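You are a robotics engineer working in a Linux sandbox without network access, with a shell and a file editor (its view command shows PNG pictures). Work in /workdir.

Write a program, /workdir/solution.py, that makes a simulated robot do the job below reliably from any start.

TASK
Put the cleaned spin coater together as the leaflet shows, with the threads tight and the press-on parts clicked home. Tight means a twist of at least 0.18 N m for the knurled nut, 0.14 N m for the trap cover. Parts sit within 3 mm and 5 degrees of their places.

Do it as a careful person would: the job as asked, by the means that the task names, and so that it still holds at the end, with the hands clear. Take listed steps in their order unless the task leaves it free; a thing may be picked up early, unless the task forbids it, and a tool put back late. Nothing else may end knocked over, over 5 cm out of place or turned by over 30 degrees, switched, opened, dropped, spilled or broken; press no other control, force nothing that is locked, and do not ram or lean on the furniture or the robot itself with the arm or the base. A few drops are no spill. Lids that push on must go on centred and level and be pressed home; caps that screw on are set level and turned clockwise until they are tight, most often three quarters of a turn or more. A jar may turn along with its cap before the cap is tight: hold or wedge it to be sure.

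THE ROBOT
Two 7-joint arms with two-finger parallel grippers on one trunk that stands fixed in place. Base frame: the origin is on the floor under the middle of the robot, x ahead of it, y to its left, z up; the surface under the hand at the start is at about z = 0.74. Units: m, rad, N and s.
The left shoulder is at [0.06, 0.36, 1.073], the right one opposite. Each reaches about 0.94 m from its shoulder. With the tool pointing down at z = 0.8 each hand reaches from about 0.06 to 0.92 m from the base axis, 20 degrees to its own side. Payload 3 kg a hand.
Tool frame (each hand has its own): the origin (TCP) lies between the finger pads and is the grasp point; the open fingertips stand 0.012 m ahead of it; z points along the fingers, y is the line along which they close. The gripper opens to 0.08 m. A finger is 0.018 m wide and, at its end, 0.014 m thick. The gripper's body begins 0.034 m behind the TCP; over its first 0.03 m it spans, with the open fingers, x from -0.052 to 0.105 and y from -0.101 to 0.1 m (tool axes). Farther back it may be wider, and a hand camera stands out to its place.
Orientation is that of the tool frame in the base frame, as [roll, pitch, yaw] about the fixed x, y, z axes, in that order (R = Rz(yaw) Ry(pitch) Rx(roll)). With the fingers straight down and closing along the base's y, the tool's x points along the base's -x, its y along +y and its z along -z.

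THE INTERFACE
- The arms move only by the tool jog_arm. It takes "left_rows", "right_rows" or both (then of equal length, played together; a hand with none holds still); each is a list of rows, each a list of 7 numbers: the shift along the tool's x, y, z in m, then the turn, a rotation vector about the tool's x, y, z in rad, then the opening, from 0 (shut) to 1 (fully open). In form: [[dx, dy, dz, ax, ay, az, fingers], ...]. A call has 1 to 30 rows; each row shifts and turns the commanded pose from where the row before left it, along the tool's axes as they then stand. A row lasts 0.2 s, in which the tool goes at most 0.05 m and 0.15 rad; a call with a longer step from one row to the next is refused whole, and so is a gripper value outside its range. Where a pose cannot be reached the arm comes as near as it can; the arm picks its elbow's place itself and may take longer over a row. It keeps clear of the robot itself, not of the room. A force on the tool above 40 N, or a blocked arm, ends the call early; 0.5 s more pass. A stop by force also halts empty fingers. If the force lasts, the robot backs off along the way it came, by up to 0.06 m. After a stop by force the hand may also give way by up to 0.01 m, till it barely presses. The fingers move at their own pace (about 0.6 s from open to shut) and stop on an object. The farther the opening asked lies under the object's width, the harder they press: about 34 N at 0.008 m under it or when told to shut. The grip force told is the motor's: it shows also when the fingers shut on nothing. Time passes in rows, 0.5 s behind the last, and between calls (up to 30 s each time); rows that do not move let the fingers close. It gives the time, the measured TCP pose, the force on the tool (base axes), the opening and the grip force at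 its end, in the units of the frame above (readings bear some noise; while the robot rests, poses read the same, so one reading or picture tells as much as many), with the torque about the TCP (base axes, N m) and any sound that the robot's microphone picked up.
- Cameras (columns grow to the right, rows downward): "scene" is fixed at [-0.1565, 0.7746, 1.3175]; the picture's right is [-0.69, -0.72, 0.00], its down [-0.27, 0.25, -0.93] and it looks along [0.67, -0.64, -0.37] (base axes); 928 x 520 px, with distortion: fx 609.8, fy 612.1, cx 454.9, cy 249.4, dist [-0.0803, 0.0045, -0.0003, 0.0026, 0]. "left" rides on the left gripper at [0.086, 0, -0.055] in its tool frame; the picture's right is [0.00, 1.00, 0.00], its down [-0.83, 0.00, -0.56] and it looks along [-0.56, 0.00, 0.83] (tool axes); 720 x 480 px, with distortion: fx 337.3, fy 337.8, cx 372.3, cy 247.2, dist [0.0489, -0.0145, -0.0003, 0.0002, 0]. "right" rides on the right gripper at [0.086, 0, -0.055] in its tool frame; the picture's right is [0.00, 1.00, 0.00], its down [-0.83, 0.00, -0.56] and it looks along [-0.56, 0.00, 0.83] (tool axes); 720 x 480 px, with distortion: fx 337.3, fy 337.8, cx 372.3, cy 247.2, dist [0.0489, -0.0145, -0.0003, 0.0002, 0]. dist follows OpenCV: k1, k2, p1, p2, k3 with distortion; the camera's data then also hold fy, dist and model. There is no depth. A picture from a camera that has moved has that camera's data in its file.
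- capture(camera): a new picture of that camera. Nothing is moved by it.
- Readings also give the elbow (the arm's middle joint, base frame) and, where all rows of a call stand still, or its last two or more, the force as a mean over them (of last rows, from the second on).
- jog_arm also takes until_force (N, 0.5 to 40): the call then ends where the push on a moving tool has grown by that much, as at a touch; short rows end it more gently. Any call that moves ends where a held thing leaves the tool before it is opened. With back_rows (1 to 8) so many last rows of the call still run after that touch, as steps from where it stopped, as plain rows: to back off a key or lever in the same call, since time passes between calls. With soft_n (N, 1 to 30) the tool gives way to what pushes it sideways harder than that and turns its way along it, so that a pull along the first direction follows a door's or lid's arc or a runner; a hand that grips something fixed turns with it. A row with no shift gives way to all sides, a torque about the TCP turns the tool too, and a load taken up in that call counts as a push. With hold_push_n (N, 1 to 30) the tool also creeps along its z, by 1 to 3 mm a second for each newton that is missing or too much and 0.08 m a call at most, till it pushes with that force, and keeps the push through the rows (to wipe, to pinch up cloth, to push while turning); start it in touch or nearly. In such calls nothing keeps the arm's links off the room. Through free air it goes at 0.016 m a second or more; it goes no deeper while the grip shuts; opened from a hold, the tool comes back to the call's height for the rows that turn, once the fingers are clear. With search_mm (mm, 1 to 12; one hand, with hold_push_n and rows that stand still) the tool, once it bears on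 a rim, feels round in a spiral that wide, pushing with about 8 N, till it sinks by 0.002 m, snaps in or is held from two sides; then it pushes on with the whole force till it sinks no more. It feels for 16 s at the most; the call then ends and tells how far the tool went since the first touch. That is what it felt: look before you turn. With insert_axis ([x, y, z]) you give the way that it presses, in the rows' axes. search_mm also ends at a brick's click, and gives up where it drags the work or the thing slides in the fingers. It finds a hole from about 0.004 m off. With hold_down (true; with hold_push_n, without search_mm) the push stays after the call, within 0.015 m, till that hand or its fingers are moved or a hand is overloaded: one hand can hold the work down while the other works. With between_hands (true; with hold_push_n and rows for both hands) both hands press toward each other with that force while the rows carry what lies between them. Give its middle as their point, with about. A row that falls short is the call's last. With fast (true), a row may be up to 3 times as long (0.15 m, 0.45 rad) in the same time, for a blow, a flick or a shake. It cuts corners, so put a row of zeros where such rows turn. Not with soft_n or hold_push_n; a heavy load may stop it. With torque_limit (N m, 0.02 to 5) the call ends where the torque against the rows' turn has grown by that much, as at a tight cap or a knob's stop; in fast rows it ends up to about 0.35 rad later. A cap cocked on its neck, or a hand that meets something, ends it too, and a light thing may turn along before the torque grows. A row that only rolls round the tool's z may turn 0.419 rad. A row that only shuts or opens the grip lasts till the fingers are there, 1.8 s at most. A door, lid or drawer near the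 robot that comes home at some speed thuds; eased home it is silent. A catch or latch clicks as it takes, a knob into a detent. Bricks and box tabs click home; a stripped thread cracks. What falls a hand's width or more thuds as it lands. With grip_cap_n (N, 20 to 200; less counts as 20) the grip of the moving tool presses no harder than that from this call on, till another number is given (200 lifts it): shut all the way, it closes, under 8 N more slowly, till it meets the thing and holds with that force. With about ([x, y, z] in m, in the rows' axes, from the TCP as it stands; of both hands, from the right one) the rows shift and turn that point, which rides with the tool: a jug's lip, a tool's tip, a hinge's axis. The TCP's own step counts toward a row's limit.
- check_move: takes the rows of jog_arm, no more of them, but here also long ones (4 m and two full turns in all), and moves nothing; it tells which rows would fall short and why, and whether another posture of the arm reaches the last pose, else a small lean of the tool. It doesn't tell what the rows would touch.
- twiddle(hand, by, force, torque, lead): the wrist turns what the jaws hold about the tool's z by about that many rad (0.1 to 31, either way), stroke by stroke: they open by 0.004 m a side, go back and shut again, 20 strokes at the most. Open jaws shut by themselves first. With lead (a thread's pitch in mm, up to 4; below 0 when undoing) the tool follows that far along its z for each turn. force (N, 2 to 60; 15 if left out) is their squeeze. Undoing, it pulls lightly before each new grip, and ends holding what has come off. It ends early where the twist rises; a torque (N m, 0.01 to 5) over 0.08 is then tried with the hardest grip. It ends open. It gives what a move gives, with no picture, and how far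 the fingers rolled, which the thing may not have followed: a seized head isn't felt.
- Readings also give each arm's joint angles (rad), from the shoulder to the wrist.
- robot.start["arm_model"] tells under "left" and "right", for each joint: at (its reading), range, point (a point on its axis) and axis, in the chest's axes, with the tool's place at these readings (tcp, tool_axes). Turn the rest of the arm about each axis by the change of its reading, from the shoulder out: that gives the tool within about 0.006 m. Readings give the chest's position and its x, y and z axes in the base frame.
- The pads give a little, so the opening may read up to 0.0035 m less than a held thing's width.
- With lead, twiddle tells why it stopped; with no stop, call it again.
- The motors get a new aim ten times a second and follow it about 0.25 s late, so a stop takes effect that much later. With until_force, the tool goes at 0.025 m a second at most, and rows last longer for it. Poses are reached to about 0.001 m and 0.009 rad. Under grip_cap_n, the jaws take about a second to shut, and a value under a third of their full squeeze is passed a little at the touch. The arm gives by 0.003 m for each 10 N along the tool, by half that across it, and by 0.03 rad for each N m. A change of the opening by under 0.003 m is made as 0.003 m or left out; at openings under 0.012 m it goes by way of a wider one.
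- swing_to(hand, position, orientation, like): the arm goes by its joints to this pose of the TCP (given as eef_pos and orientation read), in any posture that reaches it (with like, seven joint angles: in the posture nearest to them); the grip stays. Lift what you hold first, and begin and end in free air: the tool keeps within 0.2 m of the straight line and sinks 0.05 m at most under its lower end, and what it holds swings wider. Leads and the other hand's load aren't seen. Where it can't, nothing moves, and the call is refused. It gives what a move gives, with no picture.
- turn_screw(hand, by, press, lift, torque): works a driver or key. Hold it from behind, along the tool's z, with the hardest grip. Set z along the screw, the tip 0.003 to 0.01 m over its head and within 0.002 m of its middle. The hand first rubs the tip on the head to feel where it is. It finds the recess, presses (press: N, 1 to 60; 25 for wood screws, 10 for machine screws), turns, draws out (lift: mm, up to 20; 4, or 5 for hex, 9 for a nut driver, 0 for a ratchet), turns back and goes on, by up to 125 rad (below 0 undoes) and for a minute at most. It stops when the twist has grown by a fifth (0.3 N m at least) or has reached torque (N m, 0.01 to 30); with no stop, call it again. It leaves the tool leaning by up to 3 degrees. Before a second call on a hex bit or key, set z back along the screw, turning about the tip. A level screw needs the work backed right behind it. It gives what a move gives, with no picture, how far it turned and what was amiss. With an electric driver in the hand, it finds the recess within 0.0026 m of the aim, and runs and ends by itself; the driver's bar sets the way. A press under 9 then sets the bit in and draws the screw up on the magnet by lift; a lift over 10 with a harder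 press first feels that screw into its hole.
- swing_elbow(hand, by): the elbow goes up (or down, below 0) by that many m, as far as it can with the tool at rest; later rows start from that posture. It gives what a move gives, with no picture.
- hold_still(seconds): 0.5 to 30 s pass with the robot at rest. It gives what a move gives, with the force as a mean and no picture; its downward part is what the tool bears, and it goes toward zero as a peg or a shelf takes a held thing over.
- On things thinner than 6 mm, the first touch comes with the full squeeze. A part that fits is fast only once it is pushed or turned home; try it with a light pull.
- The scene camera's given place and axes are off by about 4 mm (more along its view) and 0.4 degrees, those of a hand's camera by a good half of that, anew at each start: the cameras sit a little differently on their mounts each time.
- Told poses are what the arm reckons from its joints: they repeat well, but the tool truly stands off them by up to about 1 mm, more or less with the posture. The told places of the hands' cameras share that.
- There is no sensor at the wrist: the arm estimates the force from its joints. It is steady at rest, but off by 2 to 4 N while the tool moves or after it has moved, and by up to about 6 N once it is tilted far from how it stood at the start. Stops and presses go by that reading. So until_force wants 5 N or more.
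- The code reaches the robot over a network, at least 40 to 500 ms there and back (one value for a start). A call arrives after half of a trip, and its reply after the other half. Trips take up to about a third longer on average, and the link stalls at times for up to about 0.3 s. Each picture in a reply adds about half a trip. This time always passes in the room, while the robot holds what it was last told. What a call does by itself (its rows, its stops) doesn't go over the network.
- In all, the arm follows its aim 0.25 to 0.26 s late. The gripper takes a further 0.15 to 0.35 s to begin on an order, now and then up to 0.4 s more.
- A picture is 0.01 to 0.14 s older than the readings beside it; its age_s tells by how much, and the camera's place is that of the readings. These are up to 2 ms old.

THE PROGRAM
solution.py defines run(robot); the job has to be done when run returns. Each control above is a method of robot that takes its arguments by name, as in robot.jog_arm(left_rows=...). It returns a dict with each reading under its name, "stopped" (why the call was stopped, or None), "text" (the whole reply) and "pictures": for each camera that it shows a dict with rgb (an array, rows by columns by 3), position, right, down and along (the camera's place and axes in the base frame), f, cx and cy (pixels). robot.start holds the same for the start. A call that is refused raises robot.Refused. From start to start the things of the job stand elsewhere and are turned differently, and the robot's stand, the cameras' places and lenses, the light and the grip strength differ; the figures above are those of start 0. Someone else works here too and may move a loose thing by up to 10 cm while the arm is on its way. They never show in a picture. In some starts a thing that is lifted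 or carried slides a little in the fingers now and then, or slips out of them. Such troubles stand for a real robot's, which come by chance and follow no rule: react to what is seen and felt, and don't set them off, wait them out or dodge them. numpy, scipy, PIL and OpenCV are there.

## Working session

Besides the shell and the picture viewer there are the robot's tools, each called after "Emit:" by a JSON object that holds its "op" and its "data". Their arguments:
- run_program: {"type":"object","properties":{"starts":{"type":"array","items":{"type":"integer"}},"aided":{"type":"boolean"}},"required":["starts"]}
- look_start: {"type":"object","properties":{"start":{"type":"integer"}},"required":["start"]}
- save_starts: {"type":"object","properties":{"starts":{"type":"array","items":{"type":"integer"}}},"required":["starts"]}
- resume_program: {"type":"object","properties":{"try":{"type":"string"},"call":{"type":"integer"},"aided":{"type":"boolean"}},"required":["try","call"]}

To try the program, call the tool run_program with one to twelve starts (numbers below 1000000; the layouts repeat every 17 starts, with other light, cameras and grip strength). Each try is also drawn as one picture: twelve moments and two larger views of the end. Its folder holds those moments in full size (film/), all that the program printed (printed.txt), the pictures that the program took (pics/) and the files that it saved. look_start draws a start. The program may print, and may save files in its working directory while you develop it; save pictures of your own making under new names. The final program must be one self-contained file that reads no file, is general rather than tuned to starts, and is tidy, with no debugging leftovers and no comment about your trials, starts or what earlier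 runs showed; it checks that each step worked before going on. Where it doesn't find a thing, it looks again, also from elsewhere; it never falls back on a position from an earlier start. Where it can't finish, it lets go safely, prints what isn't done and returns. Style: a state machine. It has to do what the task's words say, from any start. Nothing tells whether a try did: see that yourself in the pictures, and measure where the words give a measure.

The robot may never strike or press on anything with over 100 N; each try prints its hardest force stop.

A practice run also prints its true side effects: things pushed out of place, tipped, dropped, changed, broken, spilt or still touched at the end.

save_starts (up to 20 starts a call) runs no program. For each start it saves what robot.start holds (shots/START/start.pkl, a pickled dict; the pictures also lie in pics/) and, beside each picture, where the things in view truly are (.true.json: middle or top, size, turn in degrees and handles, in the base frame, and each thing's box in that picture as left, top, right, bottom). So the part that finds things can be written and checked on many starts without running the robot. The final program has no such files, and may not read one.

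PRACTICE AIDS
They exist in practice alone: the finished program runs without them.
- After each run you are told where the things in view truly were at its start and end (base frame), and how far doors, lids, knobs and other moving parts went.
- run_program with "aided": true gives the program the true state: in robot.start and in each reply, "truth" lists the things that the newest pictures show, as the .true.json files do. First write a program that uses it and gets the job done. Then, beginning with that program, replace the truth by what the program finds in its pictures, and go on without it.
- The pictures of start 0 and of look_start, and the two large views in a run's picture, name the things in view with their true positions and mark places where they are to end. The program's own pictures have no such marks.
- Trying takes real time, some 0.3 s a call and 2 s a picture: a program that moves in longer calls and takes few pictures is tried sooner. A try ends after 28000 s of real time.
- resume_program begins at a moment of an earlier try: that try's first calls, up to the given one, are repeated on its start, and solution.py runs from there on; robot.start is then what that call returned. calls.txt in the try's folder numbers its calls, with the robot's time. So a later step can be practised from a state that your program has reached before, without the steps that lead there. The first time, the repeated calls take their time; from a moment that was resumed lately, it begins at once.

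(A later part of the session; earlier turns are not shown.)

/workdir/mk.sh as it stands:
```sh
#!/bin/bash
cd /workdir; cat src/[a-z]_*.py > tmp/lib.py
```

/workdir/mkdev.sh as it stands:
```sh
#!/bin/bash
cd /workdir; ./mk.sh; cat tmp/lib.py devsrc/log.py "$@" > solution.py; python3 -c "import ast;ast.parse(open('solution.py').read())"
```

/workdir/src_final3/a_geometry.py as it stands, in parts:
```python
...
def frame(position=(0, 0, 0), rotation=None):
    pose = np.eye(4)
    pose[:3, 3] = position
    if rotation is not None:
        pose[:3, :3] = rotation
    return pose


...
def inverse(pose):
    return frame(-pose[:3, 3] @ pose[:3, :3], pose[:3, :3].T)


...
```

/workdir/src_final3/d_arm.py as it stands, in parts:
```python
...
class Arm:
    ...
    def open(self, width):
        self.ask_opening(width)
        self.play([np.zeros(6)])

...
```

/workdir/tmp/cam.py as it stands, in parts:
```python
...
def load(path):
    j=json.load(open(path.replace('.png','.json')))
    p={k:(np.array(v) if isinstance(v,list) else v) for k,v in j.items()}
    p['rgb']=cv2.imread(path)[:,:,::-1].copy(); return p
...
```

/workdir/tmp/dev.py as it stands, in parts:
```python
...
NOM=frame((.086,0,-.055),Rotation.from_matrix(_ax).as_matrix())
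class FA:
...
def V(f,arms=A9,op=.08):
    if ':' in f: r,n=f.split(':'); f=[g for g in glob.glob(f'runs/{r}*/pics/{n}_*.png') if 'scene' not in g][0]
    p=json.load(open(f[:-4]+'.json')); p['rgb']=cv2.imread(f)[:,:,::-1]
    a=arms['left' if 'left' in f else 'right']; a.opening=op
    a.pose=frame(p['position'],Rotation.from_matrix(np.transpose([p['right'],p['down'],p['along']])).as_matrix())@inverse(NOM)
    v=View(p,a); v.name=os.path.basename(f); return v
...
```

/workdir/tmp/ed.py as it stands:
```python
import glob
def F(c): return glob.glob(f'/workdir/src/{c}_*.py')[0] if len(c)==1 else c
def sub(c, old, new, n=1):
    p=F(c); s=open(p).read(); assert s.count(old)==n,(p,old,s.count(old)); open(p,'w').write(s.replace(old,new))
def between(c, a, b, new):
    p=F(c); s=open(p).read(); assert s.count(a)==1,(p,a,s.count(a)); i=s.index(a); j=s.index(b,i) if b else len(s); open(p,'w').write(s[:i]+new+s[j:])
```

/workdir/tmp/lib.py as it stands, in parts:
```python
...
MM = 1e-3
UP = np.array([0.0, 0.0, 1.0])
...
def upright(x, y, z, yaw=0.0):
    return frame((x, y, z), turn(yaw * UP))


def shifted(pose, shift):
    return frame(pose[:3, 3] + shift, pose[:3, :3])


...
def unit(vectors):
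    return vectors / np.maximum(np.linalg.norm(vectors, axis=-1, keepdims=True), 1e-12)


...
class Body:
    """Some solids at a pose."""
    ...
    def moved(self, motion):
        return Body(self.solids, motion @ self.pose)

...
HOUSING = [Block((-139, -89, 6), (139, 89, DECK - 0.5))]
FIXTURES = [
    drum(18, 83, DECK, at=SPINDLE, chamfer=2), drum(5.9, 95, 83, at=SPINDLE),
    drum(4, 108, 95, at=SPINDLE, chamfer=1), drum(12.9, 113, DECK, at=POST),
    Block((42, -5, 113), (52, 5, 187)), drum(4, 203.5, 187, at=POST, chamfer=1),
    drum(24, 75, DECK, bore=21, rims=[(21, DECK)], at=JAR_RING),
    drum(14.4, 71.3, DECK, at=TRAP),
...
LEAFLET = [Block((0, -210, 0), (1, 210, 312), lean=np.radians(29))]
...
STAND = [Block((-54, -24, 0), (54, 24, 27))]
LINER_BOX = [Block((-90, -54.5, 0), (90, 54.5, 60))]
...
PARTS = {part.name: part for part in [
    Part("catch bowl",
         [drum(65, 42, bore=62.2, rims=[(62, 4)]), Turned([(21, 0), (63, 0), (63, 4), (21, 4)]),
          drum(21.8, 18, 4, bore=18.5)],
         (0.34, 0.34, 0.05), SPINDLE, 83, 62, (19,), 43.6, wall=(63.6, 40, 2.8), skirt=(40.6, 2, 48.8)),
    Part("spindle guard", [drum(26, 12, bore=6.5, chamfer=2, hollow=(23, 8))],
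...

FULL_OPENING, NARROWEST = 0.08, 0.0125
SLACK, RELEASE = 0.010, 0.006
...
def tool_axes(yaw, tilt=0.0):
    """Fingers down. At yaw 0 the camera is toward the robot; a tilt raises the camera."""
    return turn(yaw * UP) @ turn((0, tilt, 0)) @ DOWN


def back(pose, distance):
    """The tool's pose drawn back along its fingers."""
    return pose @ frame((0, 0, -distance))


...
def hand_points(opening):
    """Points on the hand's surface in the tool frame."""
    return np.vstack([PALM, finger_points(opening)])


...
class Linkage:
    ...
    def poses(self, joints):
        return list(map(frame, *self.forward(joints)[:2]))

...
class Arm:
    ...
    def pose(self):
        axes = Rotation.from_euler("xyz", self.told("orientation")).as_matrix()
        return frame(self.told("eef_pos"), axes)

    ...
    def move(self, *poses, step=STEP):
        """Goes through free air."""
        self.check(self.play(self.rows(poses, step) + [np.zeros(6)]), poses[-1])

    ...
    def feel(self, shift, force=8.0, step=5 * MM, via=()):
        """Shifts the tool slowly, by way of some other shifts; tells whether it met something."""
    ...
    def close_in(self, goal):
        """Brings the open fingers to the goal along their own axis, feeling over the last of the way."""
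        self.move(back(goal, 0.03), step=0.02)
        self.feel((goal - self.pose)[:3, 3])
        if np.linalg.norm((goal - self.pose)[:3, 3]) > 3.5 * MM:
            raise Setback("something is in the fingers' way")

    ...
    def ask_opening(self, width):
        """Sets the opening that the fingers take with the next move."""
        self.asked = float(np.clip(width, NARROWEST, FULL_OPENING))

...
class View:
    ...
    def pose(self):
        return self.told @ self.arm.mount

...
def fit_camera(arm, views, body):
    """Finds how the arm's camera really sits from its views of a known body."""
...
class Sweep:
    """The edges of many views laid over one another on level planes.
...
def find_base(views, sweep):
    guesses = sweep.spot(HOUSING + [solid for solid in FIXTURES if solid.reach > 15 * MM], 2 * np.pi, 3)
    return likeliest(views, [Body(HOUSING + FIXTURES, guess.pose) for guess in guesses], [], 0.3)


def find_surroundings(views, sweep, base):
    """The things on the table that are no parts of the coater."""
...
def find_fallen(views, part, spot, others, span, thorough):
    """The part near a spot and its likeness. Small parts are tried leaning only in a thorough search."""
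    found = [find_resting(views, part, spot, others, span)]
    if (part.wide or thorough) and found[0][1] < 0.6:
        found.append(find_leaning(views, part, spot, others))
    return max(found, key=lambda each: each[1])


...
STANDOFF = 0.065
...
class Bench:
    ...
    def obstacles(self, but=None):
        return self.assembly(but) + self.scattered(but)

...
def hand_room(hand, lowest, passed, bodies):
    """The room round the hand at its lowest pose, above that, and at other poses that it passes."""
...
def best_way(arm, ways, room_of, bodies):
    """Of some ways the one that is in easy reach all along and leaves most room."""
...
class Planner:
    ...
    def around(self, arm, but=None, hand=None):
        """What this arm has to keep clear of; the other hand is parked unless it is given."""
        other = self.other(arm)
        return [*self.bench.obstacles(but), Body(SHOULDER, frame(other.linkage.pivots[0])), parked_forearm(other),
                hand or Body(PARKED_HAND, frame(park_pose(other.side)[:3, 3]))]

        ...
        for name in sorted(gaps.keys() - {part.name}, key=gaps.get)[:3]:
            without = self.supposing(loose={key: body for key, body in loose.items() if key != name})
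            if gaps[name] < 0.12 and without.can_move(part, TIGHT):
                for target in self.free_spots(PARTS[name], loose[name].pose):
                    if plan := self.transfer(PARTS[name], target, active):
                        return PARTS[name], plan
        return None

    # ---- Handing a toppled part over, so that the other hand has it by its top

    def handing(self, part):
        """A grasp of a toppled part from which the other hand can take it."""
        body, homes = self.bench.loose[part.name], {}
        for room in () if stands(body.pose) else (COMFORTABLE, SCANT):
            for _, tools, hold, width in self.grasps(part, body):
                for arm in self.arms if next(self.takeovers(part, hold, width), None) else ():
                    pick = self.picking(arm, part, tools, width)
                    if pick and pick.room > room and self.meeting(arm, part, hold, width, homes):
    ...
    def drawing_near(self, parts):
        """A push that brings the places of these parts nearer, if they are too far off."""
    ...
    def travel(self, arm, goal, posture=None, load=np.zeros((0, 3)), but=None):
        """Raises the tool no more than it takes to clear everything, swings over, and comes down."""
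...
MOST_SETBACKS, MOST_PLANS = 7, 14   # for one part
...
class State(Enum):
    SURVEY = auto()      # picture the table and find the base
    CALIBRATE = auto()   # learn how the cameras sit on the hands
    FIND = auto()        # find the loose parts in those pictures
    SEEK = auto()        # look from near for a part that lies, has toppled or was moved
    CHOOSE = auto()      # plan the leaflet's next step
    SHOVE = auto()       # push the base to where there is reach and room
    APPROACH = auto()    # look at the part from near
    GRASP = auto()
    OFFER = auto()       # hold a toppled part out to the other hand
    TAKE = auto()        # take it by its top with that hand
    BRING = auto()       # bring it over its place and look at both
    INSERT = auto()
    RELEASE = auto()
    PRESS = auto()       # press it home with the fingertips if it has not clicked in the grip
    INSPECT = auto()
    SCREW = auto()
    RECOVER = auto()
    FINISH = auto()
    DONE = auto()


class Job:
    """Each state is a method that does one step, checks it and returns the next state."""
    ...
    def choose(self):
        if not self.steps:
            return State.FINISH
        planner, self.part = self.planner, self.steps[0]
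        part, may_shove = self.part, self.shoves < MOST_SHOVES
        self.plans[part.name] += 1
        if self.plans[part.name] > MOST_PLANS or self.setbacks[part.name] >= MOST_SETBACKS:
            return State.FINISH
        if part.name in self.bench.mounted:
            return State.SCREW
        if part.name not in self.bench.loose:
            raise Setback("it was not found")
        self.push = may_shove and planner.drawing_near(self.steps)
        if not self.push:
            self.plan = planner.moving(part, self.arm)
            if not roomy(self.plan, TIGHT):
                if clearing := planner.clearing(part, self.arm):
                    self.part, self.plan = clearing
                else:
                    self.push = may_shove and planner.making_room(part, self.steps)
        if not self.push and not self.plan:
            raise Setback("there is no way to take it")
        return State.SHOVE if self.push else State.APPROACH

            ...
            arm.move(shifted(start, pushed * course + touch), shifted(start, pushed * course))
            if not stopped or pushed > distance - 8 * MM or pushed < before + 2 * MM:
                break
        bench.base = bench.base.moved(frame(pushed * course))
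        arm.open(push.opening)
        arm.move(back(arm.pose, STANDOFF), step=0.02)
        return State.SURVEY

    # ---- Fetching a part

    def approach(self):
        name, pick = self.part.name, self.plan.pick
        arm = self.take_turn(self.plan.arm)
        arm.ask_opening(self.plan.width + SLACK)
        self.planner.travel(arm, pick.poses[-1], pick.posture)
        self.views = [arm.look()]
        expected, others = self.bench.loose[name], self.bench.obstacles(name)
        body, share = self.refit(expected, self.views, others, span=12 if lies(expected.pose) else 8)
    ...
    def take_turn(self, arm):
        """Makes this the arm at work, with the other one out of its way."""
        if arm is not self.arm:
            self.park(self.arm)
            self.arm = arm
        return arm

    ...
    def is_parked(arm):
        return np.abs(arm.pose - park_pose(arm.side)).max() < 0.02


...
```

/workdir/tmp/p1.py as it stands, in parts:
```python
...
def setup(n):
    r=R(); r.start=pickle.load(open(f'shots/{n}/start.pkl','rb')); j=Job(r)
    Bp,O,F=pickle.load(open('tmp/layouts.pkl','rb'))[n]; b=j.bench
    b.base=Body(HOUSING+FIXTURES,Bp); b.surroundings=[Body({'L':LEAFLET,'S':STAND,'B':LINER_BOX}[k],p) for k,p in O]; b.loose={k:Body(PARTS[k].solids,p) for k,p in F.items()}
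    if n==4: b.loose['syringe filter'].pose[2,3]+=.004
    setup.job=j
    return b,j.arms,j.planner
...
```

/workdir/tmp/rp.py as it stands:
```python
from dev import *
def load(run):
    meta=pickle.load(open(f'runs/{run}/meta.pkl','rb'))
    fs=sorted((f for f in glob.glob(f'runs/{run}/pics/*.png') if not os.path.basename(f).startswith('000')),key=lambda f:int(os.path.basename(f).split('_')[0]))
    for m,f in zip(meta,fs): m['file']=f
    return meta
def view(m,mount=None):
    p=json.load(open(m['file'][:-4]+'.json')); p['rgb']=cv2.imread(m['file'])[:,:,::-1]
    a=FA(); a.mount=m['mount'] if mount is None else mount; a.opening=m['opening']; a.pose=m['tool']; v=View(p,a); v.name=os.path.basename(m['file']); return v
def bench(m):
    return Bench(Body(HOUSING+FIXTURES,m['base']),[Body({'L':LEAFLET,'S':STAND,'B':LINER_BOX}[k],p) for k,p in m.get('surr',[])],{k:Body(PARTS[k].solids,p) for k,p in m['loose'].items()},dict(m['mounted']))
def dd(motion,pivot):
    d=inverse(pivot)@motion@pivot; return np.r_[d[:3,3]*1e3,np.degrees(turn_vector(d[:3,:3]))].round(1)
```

Emit:
{"op": "run_program", "data": {"starts": [156,170,175,179,182]}}

```text
start 156: the program ran to its end; ended at 2866 s after 1633 calls; force stops 1, the hardest at 50 N; side effects: none; picture: runs/042_start156/film.png
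truly, at the start (base frame, m): coater base middle [0.856, -0.218, 0.842], turned -15.0 degrees; catch bowl middle [0.466, -0.179, 0.761], turned 89.0 degrees; spindle guard middle [0.61, -0.014, 0.746], turned -78.0 degrees; fragment adapter middle [0.843, 0.033, 0.745], turned 43.0 degrees; splash ring middle [0.53, -0.331, 0.759], turned 90.0 degrees; coater lid middle [0.693, -0.416, 0.753], turned -100.0 degrees; post sleeve middle [0.681, 0.268, 0.769], turned 11.0 degrees; dispense arm middle [0.49, -0.452, 0.748], turned -23.0 degrees; syringe filter middle [0.684, -0.042, 0.762], turned 40.0 degrees; bronze element middle [0.605, 0.097, 0.752], turned 94.0 degrees; waste jar middle [0.69, 0.414, 0.765], turned 0.0 degrees; medium chuck middle [0.748, 0.367, 0.751], turned -77.0 degrees; small chuck middle [0.612, 0.302, 0.751], turned -176.0 degrees; large chuck middle [0.482, -0.056, 0.751], turned -39.0 degrees; knurled nut middle [0.603, 0.242, 0.748], turned 135.0 degrees; resist syringe middle [0.527, 0.085, 0.751], turned 170.0 degrees
truly, at the end (base frame, m): coater base middle [0.699, -0.318, 0.842], turned -12.0 degrees; catch bowl middle [0.642, -0.306, 0.824], turned 136.0 degrees; splash ring middle [0.642, -0.305, 0.857], turned 121.0 degrees; coater lid middle [0.643, -0.304, 0.884], turned -104.0 degrees; post sleeve middle [0.745, -0.328, 0.882], turned -142.0 degrees; dispense arm middle [0.694, -0.316, 0.919], turned -13.0 degrees; syringe filter middle [0.642, -0.304, 0.923], turned -23.0 degrees; waste jar middle [0.804, -0.353, 0.828], turned -137.0 degrees; medium chuck middle [0.758, -0.267, 0.814], turned -82.0 degrees; small chuck middle [0.733, -0.387, 0.814], turned 77.0 degrees; knurled nut middle [0.745, -0.328, 0.935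], turned 58.0 degrees; resist syringe middle [0.642, -0.304, 0.974], turned 82.0 degrees; syringe head middle [0.642, -0.304, 1.015], turned -4.0 degrees; trap cover middle [0.818, -0.284, 0.824], turned 170.0 degrees; vent cap middle [0.804, -0.353, 0.853], turned 3.0 degrees; speed knob middle [0.793, -0.406, 0.814], turned 83.0 degrees
lid: stopped (right hand): the force on the tool passed its limit at 50 N (the readings are from after the stop); the commanded pose is now the measured one
syringe filter: it sits off its place
The spin coater is put together.

start 170: the program ran to its end; ended at 2575 s after 1435 calls; force stops 0; side effects: none; picture: runs/042_start170/film.png
truly, at the start (base frame, m): coater base middle [0.66, 0.009, 0.842], turned -87.0 degrees; catch bowl middle [0.722, 0.237, 0.761], turned 0.0 degrees; spindle guard middle [0.679, -0.286, 0.746], turned -167.0 degrees; splash ring middle [0.818, 0.442, 0.759], turned 104.0 degrees; coater lid middle [0.553, 0.436, 0.753], turned -6.0 degrees; post sleeve middle [0.504, -0.436, 0.769], turned 83.0 degrees; dispense arm middle [0.856, 0.097, 0.748], turned 138.0 degrees; syringe filter middle [0.796, -0.191, 0.762], turned 36.0 degrees; bronze element middle [0.793, -0.421, 0.752], turned -33.0 degrees; waste jar middle [0.67, -0.194, 0.765], turned -28.0 degrees; medium chuck middle [0.804, -0.064, 0.751], turned 144.0 degrees; small chuck middle [0.746, -0.561, 0.751], turned 58.0 degrees; large chuck middle [0.599, -0.303, 0.751], turned 81.0 degrees; knurled nut middle [0.647, -0.498, 0.748], turned 7.0 degrees; resist syringe middle [0.482, -0.171, 0.751], turned -161.0 degrees; syringe head middle [0.6, -0.232, 0.751], turned -119.0 degrees
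truly, at the end (base frame, m): coater base middle [0.626, 0.095, 0.842], turned -87.0 degrees; catch bowl middle [0.624, 0.153, 0.824], turned 80.0 degrees; splash ring middle [0.624, 0.152, 0.857], turned 97.0 degrees; coater lid middle [0.624, 0.151, 0.884], turned -42.0 degrees; post sleeve middle [0.629, 0.049, 0.882], turned -150.0 degrees; dispense arm middle [0.837, 0.083, 0.754], turned 153.0 degrees; syringe filter middle [0.796, -0.191, 0.762], turned 36.0 degrees; waste jar middle [0.62, -0.015, 0.828], turned -16.0 degrees; medium chuck middle [0.691, 0.051, 0.814], turned -65.0 degrees; small chuck middle [0.569, 0.045, 0.814], turned 91.0 degrees; knurled nut middle [0.647, -0.498, 0.748], turned 7.0 degrees; resist syringe middle [0.482, -0.171, 0.751], turned -161.0 degrees; syringe head middle [0.6, -0.232, 0.751], turned -119.0 degrees; trap cover middle [0.689, -0.012, 0.824], turned -81.0 degrees; vent cap middle [0.62, -0.015, 0.853], turned 14.0 degrees; speed knob middle [0.565, -0.018, 0.814], turned 177.0 degrees
catch bowl: stopped in row 2 (left hand): the held thing left the tool; the commanded pose is now the measured one
dispense arm: stopped in row 5 (left hand): the held thing left the tool; the commanded pose is now the measured one
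dispense arm: there is no way to take it
dispense arm: there is no way to take it
dispense arm: there is no way to take it
dispense arm: there is no way to take it
dispense arm: there is no way to take it
dispense arm: there is no way to take it
Not done: dispense arm, knurled nut, syringe filter, resist syringe, syringe head.

start 175: the program ran to its end; ended at 1203 s after 780 calls; force stops 0; side effects: none; picture: runs/042_start175/film.png
truly, at the start (base frame, m): coater base middle [0.538, 0.104, 0.842], turned 175.0 degrees; catch bowl middle [0.46, 0.333, 0.761], turned -50.0 degrees; spindle guard middle [0.52, -0.047, 0.746], turned -166.0 degrees; fragment adapter middle [0.331, -0.109, 0.745], turned -146.0 degrees; splash ring middle [0.84, 0.296, 0.759], turned 159.0 degrees; coater lid middle [0.405, 0.522, 0.753], turned -112.0 degrees; post sleeve middle [0.776, -0.333, 0.769], turned -151.0 degrees; dispense arm middle [0.671, 0.321, 0.748], turned 61.0 degrees; syringe filter middle [0.574, -0.284, 0.762], turned 9.0 degrees; bronze element middle [0.791, -0.262, 0.752], turned 150.0 degrees; waste jar middle [0.693, -0.208, 0.765], turned -99.0 degrees; medium chuck middle [0.624, -0.204, 0.751], turned 168.0 degrees; small chuck middle [0.485, -0.181, 0.751], turned 172.0 degrees; large chuck middle [0.554, -0.182, 0.751], turned 101.0 degrees; knurled nut middle [0.477, -0.409, 0.748], turned 167.0 degrees; resist syringe middle [0.562, -0.358, 0.751], turned 16.0 degrees
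truly, at the end (base frame, m): coater base middle [0.538, 0.104, 0.842], turned 175.0 degrees; catch bowl middle [0.596, 0.099, 0.824], turned -172.0 degrees; splash ring middle [0.596, 0.099, 0.857], turned 133.0 degrees; coater lid middle [0.597, 0.1, 0.884], turned -156.0 degrees; post sleeve middle [0.491, 0.109, 0.882], turned -106.0 degrees; dispense arm middle [0.543, 0.104, 0.919], turned 176.0 degrees; waste jar middle [0.429, 0.126, 0.828], turned -13.0 degrees; medium chuck middle [0.486, 0.046, 0.814], turned -168.0 degrees; small chuck middle [0.496, 0.168, 0.814], turned 160.0 degrees; resist syringe middle [0.595, 0.1, 0.974], turned -44.0 degrees; syringe head middle [0.595, 0.1, 1.014], turned 60.0 degrees; trap cover middle [0.423, 0.056, 0.824], turned -128.0 degrees; vent cap middle [0.429, 0.126, 0.853], turned -157.0 degrees; speed knob middle [0.434, 0.179, 0.814], turned 175.0 degrees; lamp bezel middle [0.56, -0.755, 0.748], turned -90.0 degrees
The spin coater is put together.

start 179: the program ran to its end; ended at 1957 s after 1096 calls; force stops 0; side effects: none; picture: runs/042_start179/film.png
truly, at the start (base frame, m): coater base middle [0.578, 0.143, 0.842], turned -87.0 degrees; catch bowl middle [0.555, 0.381, 0.761], turned -90.0 degrees; spindle guard middle [0.377, 0.192, 0.746], turned -5.0 degrees; fragment adapter middle [0.688, -0.367, 0.745], turned -125.0 degrees; splash ring middle [0.781, 0.348, 0.759], turned -104.0 degrees; coater lid middle [0.594, 0.547, 0.753], turned -77.0 degrees; post sleeve middle [0.449, -0.076, 0.769], turned -3.0 degrees; dispense arm middle [0.422, 0.325, 0.748], turned 62.0 degrees; syringe filter middle [0.774, -0.287, 0.762], turned -78.0 degrees; bronze element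 middle [0.376, -0.32, 0.752], turned 34.0 degrees; waste jar middle [0.531, -0.07, 0.765], turned -52.0 degrees; medium chuck middle [0.425, 0.022, 0.751], turned -135.0 degrees; small chuck middle [0.506, -0.351, 0.751], turned -126.0 degrees; large chuck middle [0.481, -0.173, 0.751], turned 30.0 degrees; knurled nut middle [0.626, -0.189, 0.748], turned -175.0 degrees; resist syringe middle [0.669, -0.209, 0.751], turned 87.0 degrees
truly, at the end (base frame, m): coater base middle [0.578, 0.143, 0.842], turned -87.0 degrees; catch bowl middle [0.576, 0.201, 0.824], turned -28.0 degrees; splash ring middle [0.577, 0.201, 0.857], turned -101.0 degrees; coater lid middle [0.577, 0.2, 0.884], turned -113.0 degrees; post sleeve middle [0.58, 0.097, 0.882], turned 65.0 degrees; dispense arm middle [0.578, 0.149, 0.919], turned -88.0 degrees; syringe filter middle [0.576, 0.201, 0.923], turned 122.0 degrees; waste jar middle [0.572, 0.033, 0.828], turned -40.0 degrees; medium chuck middle [0.642, 0.1, 0.814], turned -42.0 degrees; small chuck middle [0.52, 0.093, 0.814], turned -103.0 degrees; knurled nut middle [0.58, 0.096, 0.935], turned -135.0 degrees; resist syringe middle [0.576, 0.201, 0.974], turned -167.0 degrees; syringe head middle [0.576, 0.201, 1.015], turned 15.0 degrees; trap cover middle [0.641, 0.036, 0.824], turned 106.0 degrees; vent cap middle [0.572, 0.033, 0.853], turned 176.0 degrees; speed knob middle [0.517, 0.03, 0.814], turned 14.0 degrees
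dispense arm: stopped in row 4 (left hand): the held thing left the tool; the commanded pose is now the measured one
syringe filter: it is not where it was seen
syringe filter: there is no way to put it in as it is held
The spin coater is put together.

start 182: the program ran to its end; ended at 2414 s after 1271 calls; force stops 0; side effects: none; picture: runs/042_start182/film.png
truly, at the start (base frame, m): coater base middle [0.459, 0.113, 0.842], turned -63.0 degrees; catch bowl middle [0.533, 0.417, 0.761], turned -94.0 degrees; spindle guard middle [0.523, -0.108, 0.746], turned 12.0 degrees; fragment adapter middle [0.622, -0.206, 0.745], turned 107.0 degrees; splash ring middle [0.725, 0.396, 0.759], turned 120.0 degrees; coater lid middle [0.461, 0.567, 0.753], turned 18.0 degrees; post sleeve middle [0.561, -0.345, 0.769], turned 171.0 degrees; dispense arm middle [0.626, 0.552, 0.748], turned -179.0 degrees; syringe filter middle [0.747, 0.123, 0.762], turned -93.0 degrees; bronze element middle [0.643, 0.163, 0.752], turned 138.0 degrees; waste jar middle [0.685, 0.043, 0.765], turned 41.0 degrees; medium chuck middle [0.674, 0.111, 0.751], turned -29.0 degrees; small chuck middle [0.686, -0.219, 0.751], turned 66.0 degrees; large chuck middle [0.381, -0.39, 0.751], turned -3.0 degrees; knurled nut middle [0.427, -0.163, 0.748], turned 172.0 degrees; resist syringe middle [0.758, -0.247, 0.751], turned 172.0 degrees
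truly, at the end (base frame, m): coater base middle [0.459, 0.113, 0.842], turned -63.0 degrees; catch bowl middle [0.434, 0.165, 0.824], turned -48.0 degrees; splash ring middle [0.434, 0.165, 0.857], turned 136.0 degrees; coater lid middle [0.434, 0.164, 0.884], turned -26.0 degrees; post sleeve middle [0.48, 0.07, 0.882], turned -140.0 degrees; dispense arm middle [0.658, 0.344, 0.754], turned -150.0 degrees; syringe filter middle [0.747, 0.123, 0.762], turned -93.0 degrees; waste jar middle [0.497, 0.009, 0.828], turned 28.0 degrees; medium chuck middle [0.535, 0.098, 0.814], turned -6.0 degrees; small chuck middle [0.426, 0.044, 0.814], turned 93.0 degrees; knurled nut middle [0.427, -0.163, 0.748], turned 172.0 degrees; resist syringe middle [0.758, -0.247, 0.751], turned 172.0 degrees; syringe head middle [0.517, -0.185, 0.751], turned -116.0 degrees; trap cover middle [0.56, 0.04, 0.824], turned -16.0 degrees; vent cap middle [0.497, 0.009, 0.853], turned 83.0 degrees; speed knob middle [0.449, -0.015, 0.814], turned 59.0 degrees
medium chuck: it is not where it was seen
dispense arm: stopped (left hand): the held thing left the tool; the commanded pose is now the measured one
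dispense arm: there is no way to take it
dispense arm: there is no way to take it
dispense arm: there is no way to take it
dispense arm: there is no way to take it
dispense arm: there is no way to take it
dispense arm: there is no way to take it
Not done: dispense arm, knurled nut, syringe filter, resist syringe, syringe head.
```

```bash
cd /workdir; sed -n '199,257p' src/f_finder.py; grep -n "^def best_way" -A26 src/g_planner.py; grep -n "def around" -A8 src/g_planner.py; grep -n "^def standing" -A8 src/*.py; grep -n "def centre\|def ground" -A4 src/b_solids.py
cat > tmp/s16.py <<'E'
from dev import *
import sys
for run,xy in (('042_start182',(.658,.344)),('042_start170',(.837,.083))):
    fs={int(os.path.basename(f).split('_')[0]):f for f in glob.glob(f'runs/{run}/pics/*.png')}
    ks=sorted(fs)[1:]; caps=[l.split()[:2] for l in open(f'runs/{run}/calls.txt') if 'capture' in l]
    out=[]
    for k,c in zip(ks,caps):
        p=json.load(open(fs[k][:-4]+'.json')); P=frame(p['position'],Rotation.from_matrix(np.transpose([p['right'],p['down'],p['along']])).as_matrix())@inverse(NOM)
        if np.linalg.norm(P[:2,3]-xy)<.12 and P[2,3]<1.0: out.append('%d/c%s/t%s/z%.2f'%(k,c[0],c[1],P[2,3]))
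    print(run,' '.join(out))
    cv2.imwrite('tmp/o%s.png'%run[-3:],cv2.imread(fs[ks[-2]]))
cv2.imwrite('tmp/o.png',np.hstack([cv2.imread('tmp/o182.png'),cv2.imread('tmp/o170.png')]))
E
python3 tmp/s16.py
```

```text
def find_resting(views, part, spot, others, span):
    """The part as it most likely rests within `span` mm of a spot, on any of its sides; and its likeness."""
    views, fitted = showing(views, circle(12 * MM, spot + 10 * MM * UP)[0], others, 4), []
    for stance in part.stances:
        turning = bool(part.offsets) or lies(stance)
        spans, guesses = freedom(span, span, yaw=10 * turning), []
        for yaw in np.radians(np.arange(0, 360, 20 if turning else 360)):
            body = Body(part.solids, upright(*spot, yaw) @ stance)
            if sights := sights_of(views, [body], others):
                motions = motion_grid(sights, frame(spot), spans)
                scores = evidence(sights, motions)
                guesses.append((scores.max(), body.moved(motions[scores.argmax()])))
        for _, guess in sorted(guesses, key=lambda guess: -guess[0])[:3]:
            motion, share = settle(views, [guess], others, freedom(3, 3, 0.5, yaw=4 * turning))
            body = guess.moved(motion)
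            fitted.append((evidence(sights_of(views, [body], others), np.eye(4)[None]), body, share))
    _, body, share = max(fitted, key=lambda found: found[0], default=(0, None, 0))
    return body, likeness(part, body, share, views) if fitted else 0.0


def find_leaning(views, part, spot, others):
    """The same for a part in any attitude and at any height, as when it leans on something.

    Many guesses climb toward the edges while these are smeared less and less; the worse ones drop out.
    """
    random, middle = np.random.default_rng(0), Body(part.solids, np.eye(4)).centre
    points, tangents = joined([solid.rims for solid in part.solids])
    some = random.choice(len(points), 90)
    places = (*spot[:2], TABLE) + random.uniform((-0.04, -0.04, 0), (0.04, 0.04, 0.18), (60000, 3))
    poses = about(np.eye(4), np.c_[places, Rotation.random(len(places), random).as_rotvec()])[:, None]
    if not (views := showing(views, places[:200], others, 5)):
        return None, 0.0
    for width, kept in zip(np.geomspace(7 * MM, 0.7 * MM, 10), np.geomspace(1000, 8, 10).astype(int)):
        scores = sum(Sight(view.blurred(spot, width), points[some] - middle, tangents[some])
                     .agreement(np.concatenate(poses)) for view in views).reshape(len(poses), -1)
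        ranks = np.argsort(-scores.max(1))[:kept]
        best = poses[ranks, scores[ranks].argmax(1)]
        steps = random.normal(size=(kept * (16000 // kept), 6)) * np.repeat([1, 2 / part.size], 3) * width * 0.7
        poses = best[:, None] @ about(np.eye(4), steps).reshape(kept, -1, 4, 4)
    flipped = [pose @ frame(rotation=turn(np.pi * axis)) for pose in best[:2] for axis in np.eye(3)]
    guesses = [Body(part.solids, pose @ frame(-middle)) for pose in (*best, *flipped)]
    for _ in range(2):
        guesses = [body.moved(settle(views, [body], others, freedom(3, 3, 3, 3, 3, 3))[0]) for body in guesses]
    guesses = [body for body in guesses if min(body.ground[2] - TABLE, clearance(body.skin, others)) > -4 * MM
               and buried(body.skin, others) < 0.1]
    if not guesses:
        return None, 0.0
    body, share = likelier(views, guesses, others)
    return body, likeness(part, body, share, views) - 0.1


def find_fallen(views, part, spot, others, span, thorough):
    """The part near a spot and its likeness. Small parts are tried leaning only in a thorough search."""
    found = [find_resting(views, part, spot, others, span)]
    if (part.wide or thorough) and found[0][1] < 0.6:
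        found.append(find_leaning(views, part, spot, others))
    return max(found, key=lambda each: each[1])


235:def best_way(arm, ways, room_of, bodies):
236-    """Of some ways the one that is in easy reach all along and leaves most room."""
237-    ways, best = np.array(ways), None
238-    joints, costs = strains(arm, ways)
239-    for index in np.argsort(costs)[:np.isfinite(costs).sum()]:
240-        if best and best.merit >= AMPLE - costs[index]:
241-            break
242-        room = min(forearm_room(arm, joints[index], bodies), AMPLE)
243-        room = min(room, room_of(ways[index])) if room > SCANT else room
244-        if room > SCANT and (not best or room - costs[index] > best.merit):
245-            best = Way(room - costs[index], room, ways[index], joints[index, -1])
246-    return best
247-
248-
249-def lifted(arm, pose, posture, height):
250-    """The pose raised to that height and drawn in as far as that takes; its posture; whether it is in reach."""
251-    inward = unit((arm.linkage.pivots[0] - pose[:3, 3]) * (1, 1, 0))
252-    poses = [shifted(pose, max(height - pose[2, 3], 0) * (UP + slant * inward)) for slant in (0, 0.3, 0.6, 1)]
253-    joints, reached = arm.postures(poses, [posture] * len(poses))
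254-    return poses[reached.argmax()], joints[reached.argmax()], reached.any()
255-
256-
257-class Planner:
258-    """Chooses hands, grasps and ways."""
259-
260-    def __init__(self, bench, arms):
261-        self.bench, self.arms = bench, arms
269:    def around(self, arm, but=None, hand=None):
270-        """What this arm has to keep clear of; the other hand is parked unless it is given."""
271-        other = self.other(arm)
272-        return [*self.bench.obstacles(but), Body(SHOULDER, frame(other.linkage.pivots[0])), parked_forearm(other),
273-                hand or Body(PARKED_HAND, frame(park_pose(other.side)[:3, 3]))]
274-
275-    # ---- Taking and putting
276-
277-    @staticmethod
src/b_solids.py:152:def standing(body):
src/b_solids.py-153-    """The body, turned as it is, on the level z = 0 and with its middle over the origin."""
src/b_solids.py-154-    return body.moved(frame(-body.ground))
src/b_solids.py-155-
src/b_solids.py-156-
src/b_solids.py-157-def buried(points, bodies):
src/b_solids.py-158-    """The share of the points that lie inside the bodies."""
src/b_solids.py-159-    depths = [-solid.distance(carry(inverse(body.pose), points)) for body in bodies for solid in body.solids]
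src/b_solids.py-160-    return np.mean(np.max(depths, axis=0) > MM)
109:    def centre(self):
110-        return carry(self.pose, max(self.solids, key=lambda solid: solid.reach).centre)
111-
112-    @property
113-    def skin(self):
--
118:    def ground(self):
119-        """The point under its middle, level with its lowest one."""
120-        skin = self.skin
121-        return np.r_[(skin.min(0) + skin.max(0))[:2] / 2, skin[:, 2].min()]
122-
042_start182 289/c252/t463.3/z0.85 293/c255/t467.6/z0.78 295/c257/t469.6/z0.78 815/c758/t1362.3/z0.90 818/c761/t1366.7/z0.90 821/c764/t1371.1/z0.90 824/c767/t1375.5/z0.90 827/c770/t1379.7/z0.90 919/c859/t1574.2/z0.90 922/c862/t1578.6/z0.90 925/c865/t1583.0/z0.90 928/c868/t1587.4/z0.90 931/c871/t1591.7/z0.90 1025/c963/t1783.3/z0.90 1028/c966/t1787.6/z0.90 1031/c969/t1792.0/z0.90 1034/c972/t1796.4/z0.90 1037/c975/t1800.6/z0.90 1112/c1048/t1947.0/z0.90 1115/c1051/t1951.4/z0.90 1118/c1054/t1955.8/z0.90 1121/c1057/t1960.2/z0.90 1124/c1060/t1964.4/z0.90 1215/c1149/t2154.9/z0.90 1218/c1152/t2159.3/z0.90 1221/c1155/t2163.6/z0.90 1224/c1158/t2167.9/z0.90 1227/c1161/t2172.2/z0.90 1320/c1253/t2365.1/z0.90 1323/c1256/t2369.4/z0.90 1326/c1259/t2373.8/z0.90 1329/c1262/t2378.2/z0.90 1332/c1265/t2382.4/z0.90
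042_start170 796/c740/t1278.1/z0.87 833/c776/t1375.2/z0.86 916/c857/t1515.5/z0.90 920/c861/t1520.8/z0.90 924/c865/t1526.2/z0.90 927/c868/t1530.2/z0.90 931/c872/t1535.3/z0.90 936/c877/t1552.3/z0.82 940/c881/t1557.5/z0.76 942/c883/t1559.2/z0.76 1022/c961/t1694.0/z0.90 1026/c965/t1699.3/z0.90 1030/c969/t1704.4/z0.90 1034/c973/t1709.8/z0.90 1038/c977/t1715.0/z0.90 1114/c1052/t1857.0/z0.90 1118/c1056/t1862.4/z0.90 1122/c1060/t1867.7/z0.90 1126/c1064/t1873.0/z0.90 1131/c1068/t1878.4/z0.90 1205/c1141/t2018.9/z0.90 1209/c1145/t2024.4/z0.90 1213/c1149/t2029.5/z0.90 1217/c1153/t2035.1/z0.90 1221/c1157/t2040.5/z0.90 1297/c1232/t2188.0/z0.90 1302/c1236/t2193.4/z0.90 1306/c1240/t2198.6/z0.90 1310/c1244/t2203.8/z0.90 1314/c1248/t2208.8/z0.90 1390/c1323/t2353.8/z0.90 1394/c1327/t2359.2/z0.90 1398/c1331/t2364.4/z0.90 1402/c1335/t2369.9/z0.90 1406/c1339/t2375.0/z0.90 1480/c1412/t2520.1/z0.90 1484/c1416/t2525.6/z0.90 1488/c1420/t2530.9/z0.90 1492/c1424/t2536.2/z0.90 1496/c1428/t2541.3/z0.90
```

View /workdir/tmp/o.png

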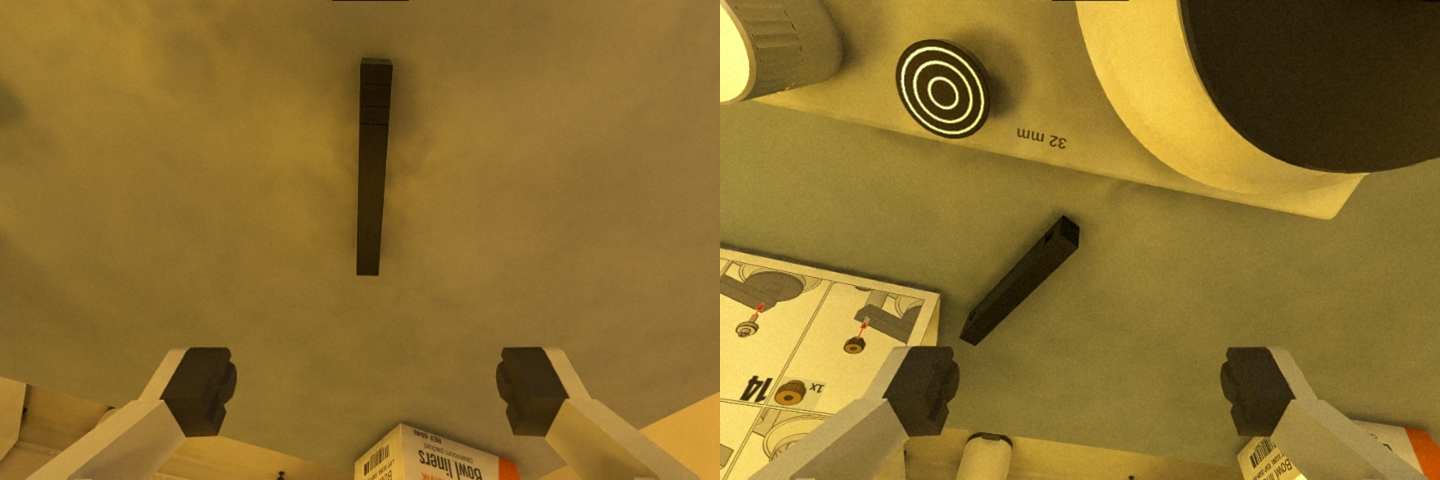

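```bash
cd /workdir/tmp; cat > e5.py <<'E'
from ed import *
sub('g','''    # ---- Handing a toppled part over, so that the other hand has it by its top
''','''    def tipping(self, part):
        """An arm and its way to push over a bar that lies on its narrow side, with both fingers near its top.

        The way's poses: beside the bar, at the push's end, and standing off.
        """
        body = self.bench.loose[part.name]
        if not part.offsets or abs(body.pose[2, 1]) < 0.95:
            return None
        hand, (x, y, _) = hand_points(TIPPING_OPENING), body.pose[:3, 2]
        arms = sorted(self.arms, key=lambda arm: np.linalg.norm(body.centre - arm.linkage.pivots[0]))
        for along, arm in itertools.product((0, -15, 15, -30, 30), arms):
            middle, ways = body.centre + (along * body.pose[:3, 0] + 19 * UP) * MM, []
            for side, yaw in itertools.product((1, -1), np.arctan2(y, x) + np.array([0, np.pi])):
                course = side * unit(np.array([x, y, 0]))
                start = frame(middle - 24 * MM * course, tool_axes(yaw))
                ways.append((start, shifted(start, (30 * course + 3 * UP) * MM), back(start, STANDOFF)))
            bodies = self.around(arm, part.name)
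            if way := best_way(arm, ways, lambda way: hand_room(hand, way[0], list(way[1:]), bodies), bodies):
                return arm, way
        return None

    # ---- Handing a toppled part over, so that the other hand has it by its top
''')
sub('d','FULL_OPENING, NARROWEST = 0.08, 0.0125','FULL_OPENING, TIPPING_OPENING, NARROWEST = 0.08, 0.05, 0.0125')
sub('h','''    APPROACH = auto() ''','''    TIP = auto()         # push over a bar that has fallen on its narrow side
    APPROACH = auto() ''')
sub('h','''        self.push = may_shove and planner.drawing_near(self.steps)
''','''        if planner.tipping(part):
            return State.TIP
        self.push = may_shove and planner.drawing_near(self.steps)
''')
sub('h','''    # ---- Fetching a part
''','''    def tip(self):
        """The survey that follows tells whether the bar has gone over."""
        arm, way = self.planner.tipping(self.part)
        start, end, standoff = way.poses
        self.take_turn(arm).ask_opening(TIPPING_OPENING)
        self.planner.travel(arm, standoff, way.posture)
        arm.close_in(start)
        arm.feel((end - start)[:3, 3], 10)
        arm.move(back(arm.pose, 0.06), step=0.02)
        return State.SURVEY

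    # ---- Fetching a part
''')
E
python3 e5.py; cd ..; ./mk.sh; awk 'length>120' tmp/lib.py
cat > tmp/s17.py <<'E'
from rp import *
import sys,p1
n=sys.argv[1]; run=f'runs/042_start{n}/pics/'
fs={int(os.path.basename(f).split('_')[0]):f for f in glob.glob(run+'*.png')}; ks=sorted(fs)[1:]
arms={'left':FA(),'right':FA()}
vs=[V(fs[k],arms) for k in ks[:28]]; views=vs[:18]; sw=Sweep(views); base=find_base(views,sw)
for h in arms: base,_=fit_camera(arms[h],[v for v in views if v.arm is arms[h]],base)
for h in ('right','left'): base,s=fit_camera(arms[h],[v for v in vs if v.arm is arms[h] and v.tool[2,3]>.95],base)
sw=Sweep(views); su=find_surroundings(views,sw,base); del sw
if n=='170': base=base.moved(frame((-.034,.086,0)))
names=list(PARTS); i=names.index('dispense arm'); p=PARTS['dispense arm']
b,ra,pl=p1.setup(3); b.base,b.surroundings,b.mounted=base,su,{m:PARTS[m].home for m in names[:i]}
L={'182':{'knurled nut':(.427,-.163),'syringe filter':(.747,.123),'syringe head':(.517,-.185)},'170':{}}[n]
b.loose={m:Body(PARTS[m].solids,upright(*xy,.74,0)) for m,xy in L.items()}
a,z,xy={'182':(815,827,(.658,.344)),'170':(1022,1038,(.837,.083))}[n]
body,merit=find_fallen([V(fs[k],arms) for k in ks if a<=k<=z],p,np.r_[xy,.74],b.obstacles(),6,False)
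print(n,body.centre*1e3,body.pose[2,:3],merit); b.loose[p.name]=body
t=pl.tipping(p); print(t and (t[0].hand,t[1].room,t[1].poses[:,:3,3]*1e3))
pickle.dump(dict(base=base.pose,mounts={h:x.mount for h,x in arms.items()},loose={m:x.pose for m,x in b.loose.items()},mounted=b.mounted,surr=[({id(LEAFLET):'L',id(STAND):'S',id(LINER_BOX):'B'}[id(x.solids)],x.pose) for x in su]),open(f'tmp/s17_{n}.pkl','wb'))
E
timeout 150 python3 tmp/s17.py 170 & timeout 150 python3 tmp/s17.py 182; wait
python3 - <<'E'
import pickle,base64,subprocess
m=pickle.load(open('tmp/s17_182.pkl','rb')); st=pickle.load(open('shots/0/start.pkl','rb'))
S=dict(m=m,start={k:st[k] for k in('arm_model','chest position','chest axes')})
open('tmp/res_dev.py','w').write('''
import base64 as _b64
def run(robot):
    S = _pickle.loads(_b64.b64decode(%r)); m = S['m']
    for k, v in S['start'].items(): robot.start.setdefault(k, v)
    j = Job(robot); b = j.bench; j.calibrated = True; j.surveys = 3
    b.base = Body(HOUSING + FIXTURES, m['base']); b.surroundings = [Body({'L': LEAFLET, 'S': STAND, 'B': LINER_BOX}[k], p) for k, p in m['surr']]
    b.loose = {k: Body(PARTS[k].solids, p) for k, p in m['loose'].items()}; b.mounted = dict(m['mounted'])
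    j.steps = [p for p in j.steps if p.name not in b.mounted][:1]; j.part = j.steps[0]
    for a in j.arms:
        a.mount = m['mounts'][a.hand]; a.asked = min(a.opening, .08)
        if not j.is_parked(a): j.arm = a
    j.plans[j.part.name] = MOST_PLANS - 3; j.setbacks[j.part.name] = 1
    j.run(State.CHOOSE)
'''%base64.b64encode(pickle.dumps(S)))
subprocess.run(['./mkdev.sh','tmp/res_dev.py'])
E
python3 -c "import solution"
```

```text
182 [657.25 343.23 754.52] [ 0. -1. -0.] 0.6064191652138893
('left', 0.007, array([[669.31, 322.48, 773.52],
       [654.24, 348.42, 776.52],
       [669.31, 322.48, 838.52]]))
170 [837.07  82.42 753.97] [0. 1. 0.] 0.49252386400352133
('left', np.float64(0.006601001707819404), array([[799.47,  74.52, 773.1 ],
       [813.  , 101.3 , 776.1 ],
       [799.47,  74.52, 838.1 ]]))
```

Emit:
{"op": "resume_program", "data": {"try": "042_start182", "call": 770}}

```text
start 182: the program ran to its end; ended at 1600 s after 119 calls; force stops 0; side effects: none; picture: runs/043_start182/film.png
truly, at the start (base frame, m): coater base middle [0.459, 0.113, 0.842], turned -63.0 degrees; catch bowl middle [0.533, 0.417, 0.761], turned -94.0 degrees; spindle guard middle [0.523, -0.108, 0.746], turned 12.0 degrees; fragment adapter middle [0.622, -0.206, 0.745], turned 107.0 degrees; splash ring middle [0.725, 0.396, 0.759], turned 120.0 degrees; coater lid middle [0.461, 0.567, 0.753], turned 18.0 degrees; post sleeve middle [0.561, -0.345, 0.769], turned 171.0 degrees; dispense arm middle [0.626, 0.552, 0.748], turned -179.0 degrees; syringe filter middle [0.747, 0.123, 0.762], turned -93.0 degrees; bronze element middle [0.643, 0.163, 0.752], turned 138.0 degrees; waste jar middle [0.685, 0.043, 0.765], turned 41.0 degrees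; medium chuck middle [0.674, 0.111, 0.751], turned -29.0 degrees; small chuck middle [0.686, -0.219, 0.751], turned 66.0 degrees; large chuck middle [0.381, -0.39, 0.751], turned -3.0 degrees; knurled nut middle [0.427, -0.163, 0.748], turned 172.0 degrees; resist syringe middle [0.758, -0.247, 0.751], turned 172.0 degrees
truly, at the end (base frame, m): coater base middle [0.459, 0.113, 0.842], turned -63.0 degrees; catch bowl middle [0.434, 0.165, 0.824], turned -48.0 degrees; splash ring middle [0.434, 0.165, 0.857], turned 136.0 degrees; coater lid middle [0.434, 0.164, 0.884], turned -26.0 degrees; post sleeve middle [0.48, 0.07, 0.882], turned -140.0 degrees; dispense arm middle [0.457, 0.118, 0.918], turned -63.0 degrees; syringe filter middle [0.747, 0.123, 0.762], turned -93.0 degrees; waste jar middle [0.497, 0.009, 0.828], turned 28.0 degrees; medium chuck middle [0.535, 0.098, 0.814], turned -6.0 degrees; small chuck middle [0.426, 0.044, 0.814], turned 93.0 degrees; knurled nut middle [0.427, -0.163, 0.748], turned 172.0 degrees; resist syringe middle [0.758, -0.247, 0.751], turned 172.0 degrees; syringe head middle [0.517, -0.185, 0.751], turned -116.0 degrees; trap cover middle [0.56, 0.04, 0.824], turned -16.0 degrees; vent cap middle [0.497, 0.009, 0.853], turned 83.0 degrees; speed knob middle [0.449, -0.015, 0.814], turned 59.0 degrees
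The spin coater is put together.
```

```bash
cd /workdir; cp solution.py tmp/resume_build.py; cp tmp/lib.py solution.py; grep -v "has_slid" runs/043*/log.txt | cut -c1-170 | head -70
```

```text
CHOOSE dispense arm t=1380 call=0 pic=0
TIP dispense arm t=1380 call=0 pic=0
    play {'until_force': 8.0} 7  F [-1.6 -1.   0.5] Mz 0.19 op 49.8   
    play {'until_force': 10} 7  F [-0.1 -1.4 -0.7] Mz 0.12 op 49.8   
SURVEY dispense arm t=1394 call=7 pic=0
    fit refit_base d [ 0.7 -0.7 -0.1] deg [ 0.   0.  -0.1] sup 0.64 n 11130
FIND dispense arm t=1485 call=72 pic=18
    rest dispense arm [644.9 365.4 748.2] tilt 0 like 0.70
    rest dispense arm [644.8 365.3 748.6] tilt 0 like 0.55
    rest dispense arm [645.1 975.3 844.6] tilt 90 like 0.62
    rest dispense arm [807.6 802.7 785.9] tilt 142 like 0.20
    rest dispense arm [644.9 365.4 748. ] tilt 0 like 0.70
    rest dispense arm [644.9 365.4 748. ] tilt 0 like 0.70
    rss 324 cpu 349
    missing ['dispense arm'] 3 base [459.7 111.8 739.9] -63.5
SEEK dispense arm t=1485 call=72 pic=18
    rest dispense arm [644.7 365.1 748. ] tilt 0 like 0.68
SEEK dispense arm t=1540 call=88 pic=23
CHOOSE dispense arm t=1540 call=88 pic=23
    plan left tilt 0 room 7.0 dispense arm final True q [ 0.   0.4 -0.   2.2 -0.   0.5 -2.6] cpu 0
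APPROACH dispense arm t=1540 call=88 pic=23
    fit refit d [-0.1 -0.   0. ] deg [0. 0. 0.] sup 0.79 n 127
    fit refit d [-0.1  0.6  0. ] deg [ 0.   0.  -0.6] sup 0.24 n 177
GRASP dispense arm t=1558 call=93 pic=24
    play {'until_force': 8.0} 6  F [-0.5  0.7 -0.6] Mz 0.23 op 38.4   
    fit refit d [ 0.2 -0.   0.2] deg [ 0.  0. -0.] sup 0.75 n 242
    fit refit d [ 0.4 -1.   0. ] deg [0. 0. 0.] sup 0.77 n 89
    hold [-7.7  0.7 13.9] op 27.9 gf 32.4
BRING dispense arm t=1566 call=99 pic=26
    room 6.6 q [ 0.5  0.1  0.1  2.  -0.   1.  -0.5] planned [ 0.6  0.1 -0.   2.1 -0.   1.  -0.5]
BRING dispense arm t=1573 call=103 pic=27
    fit refit_base d [-0.9  0.2 -0. ] deg [0.  0.  0.1] sup 0.64 n 301
    room 6.9 q [ 0.5  0.1  0.1  2.1 -0.   0.9 -0.5] planned [ 0.6  0.1 -0.   2.1 -0.   1.  -0.5]
INSERT dispense arm t=1576 call=106 pic=28
    play {'until_force': 8} 18 foot 171.4 off [0.6 0.4] F [-0.3  0.1 -0.5] Mz 0.25 op 27.9  row 18 (left hand): TOUCH; the  
RELEASE dispense arm t=1586 call=110 pic=28
INSPECT dispense arm t=1589 call=112 pic=28
    fit refit_base d [ 0.2 -0.2 -0.2] deg [ 0.   0.  -0.2] sup 0.70 n 794
    fit refit d [-0.3 -0.8  0. ] deg [ 0.  0. -0.] sup 0.72 n 117
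    mounted dispense arm [0.3 0.  0.2] 0.3
CHOOSE  t=1589 call=113 pic=29
FINISH  t=1589 call=113 pic=29
```

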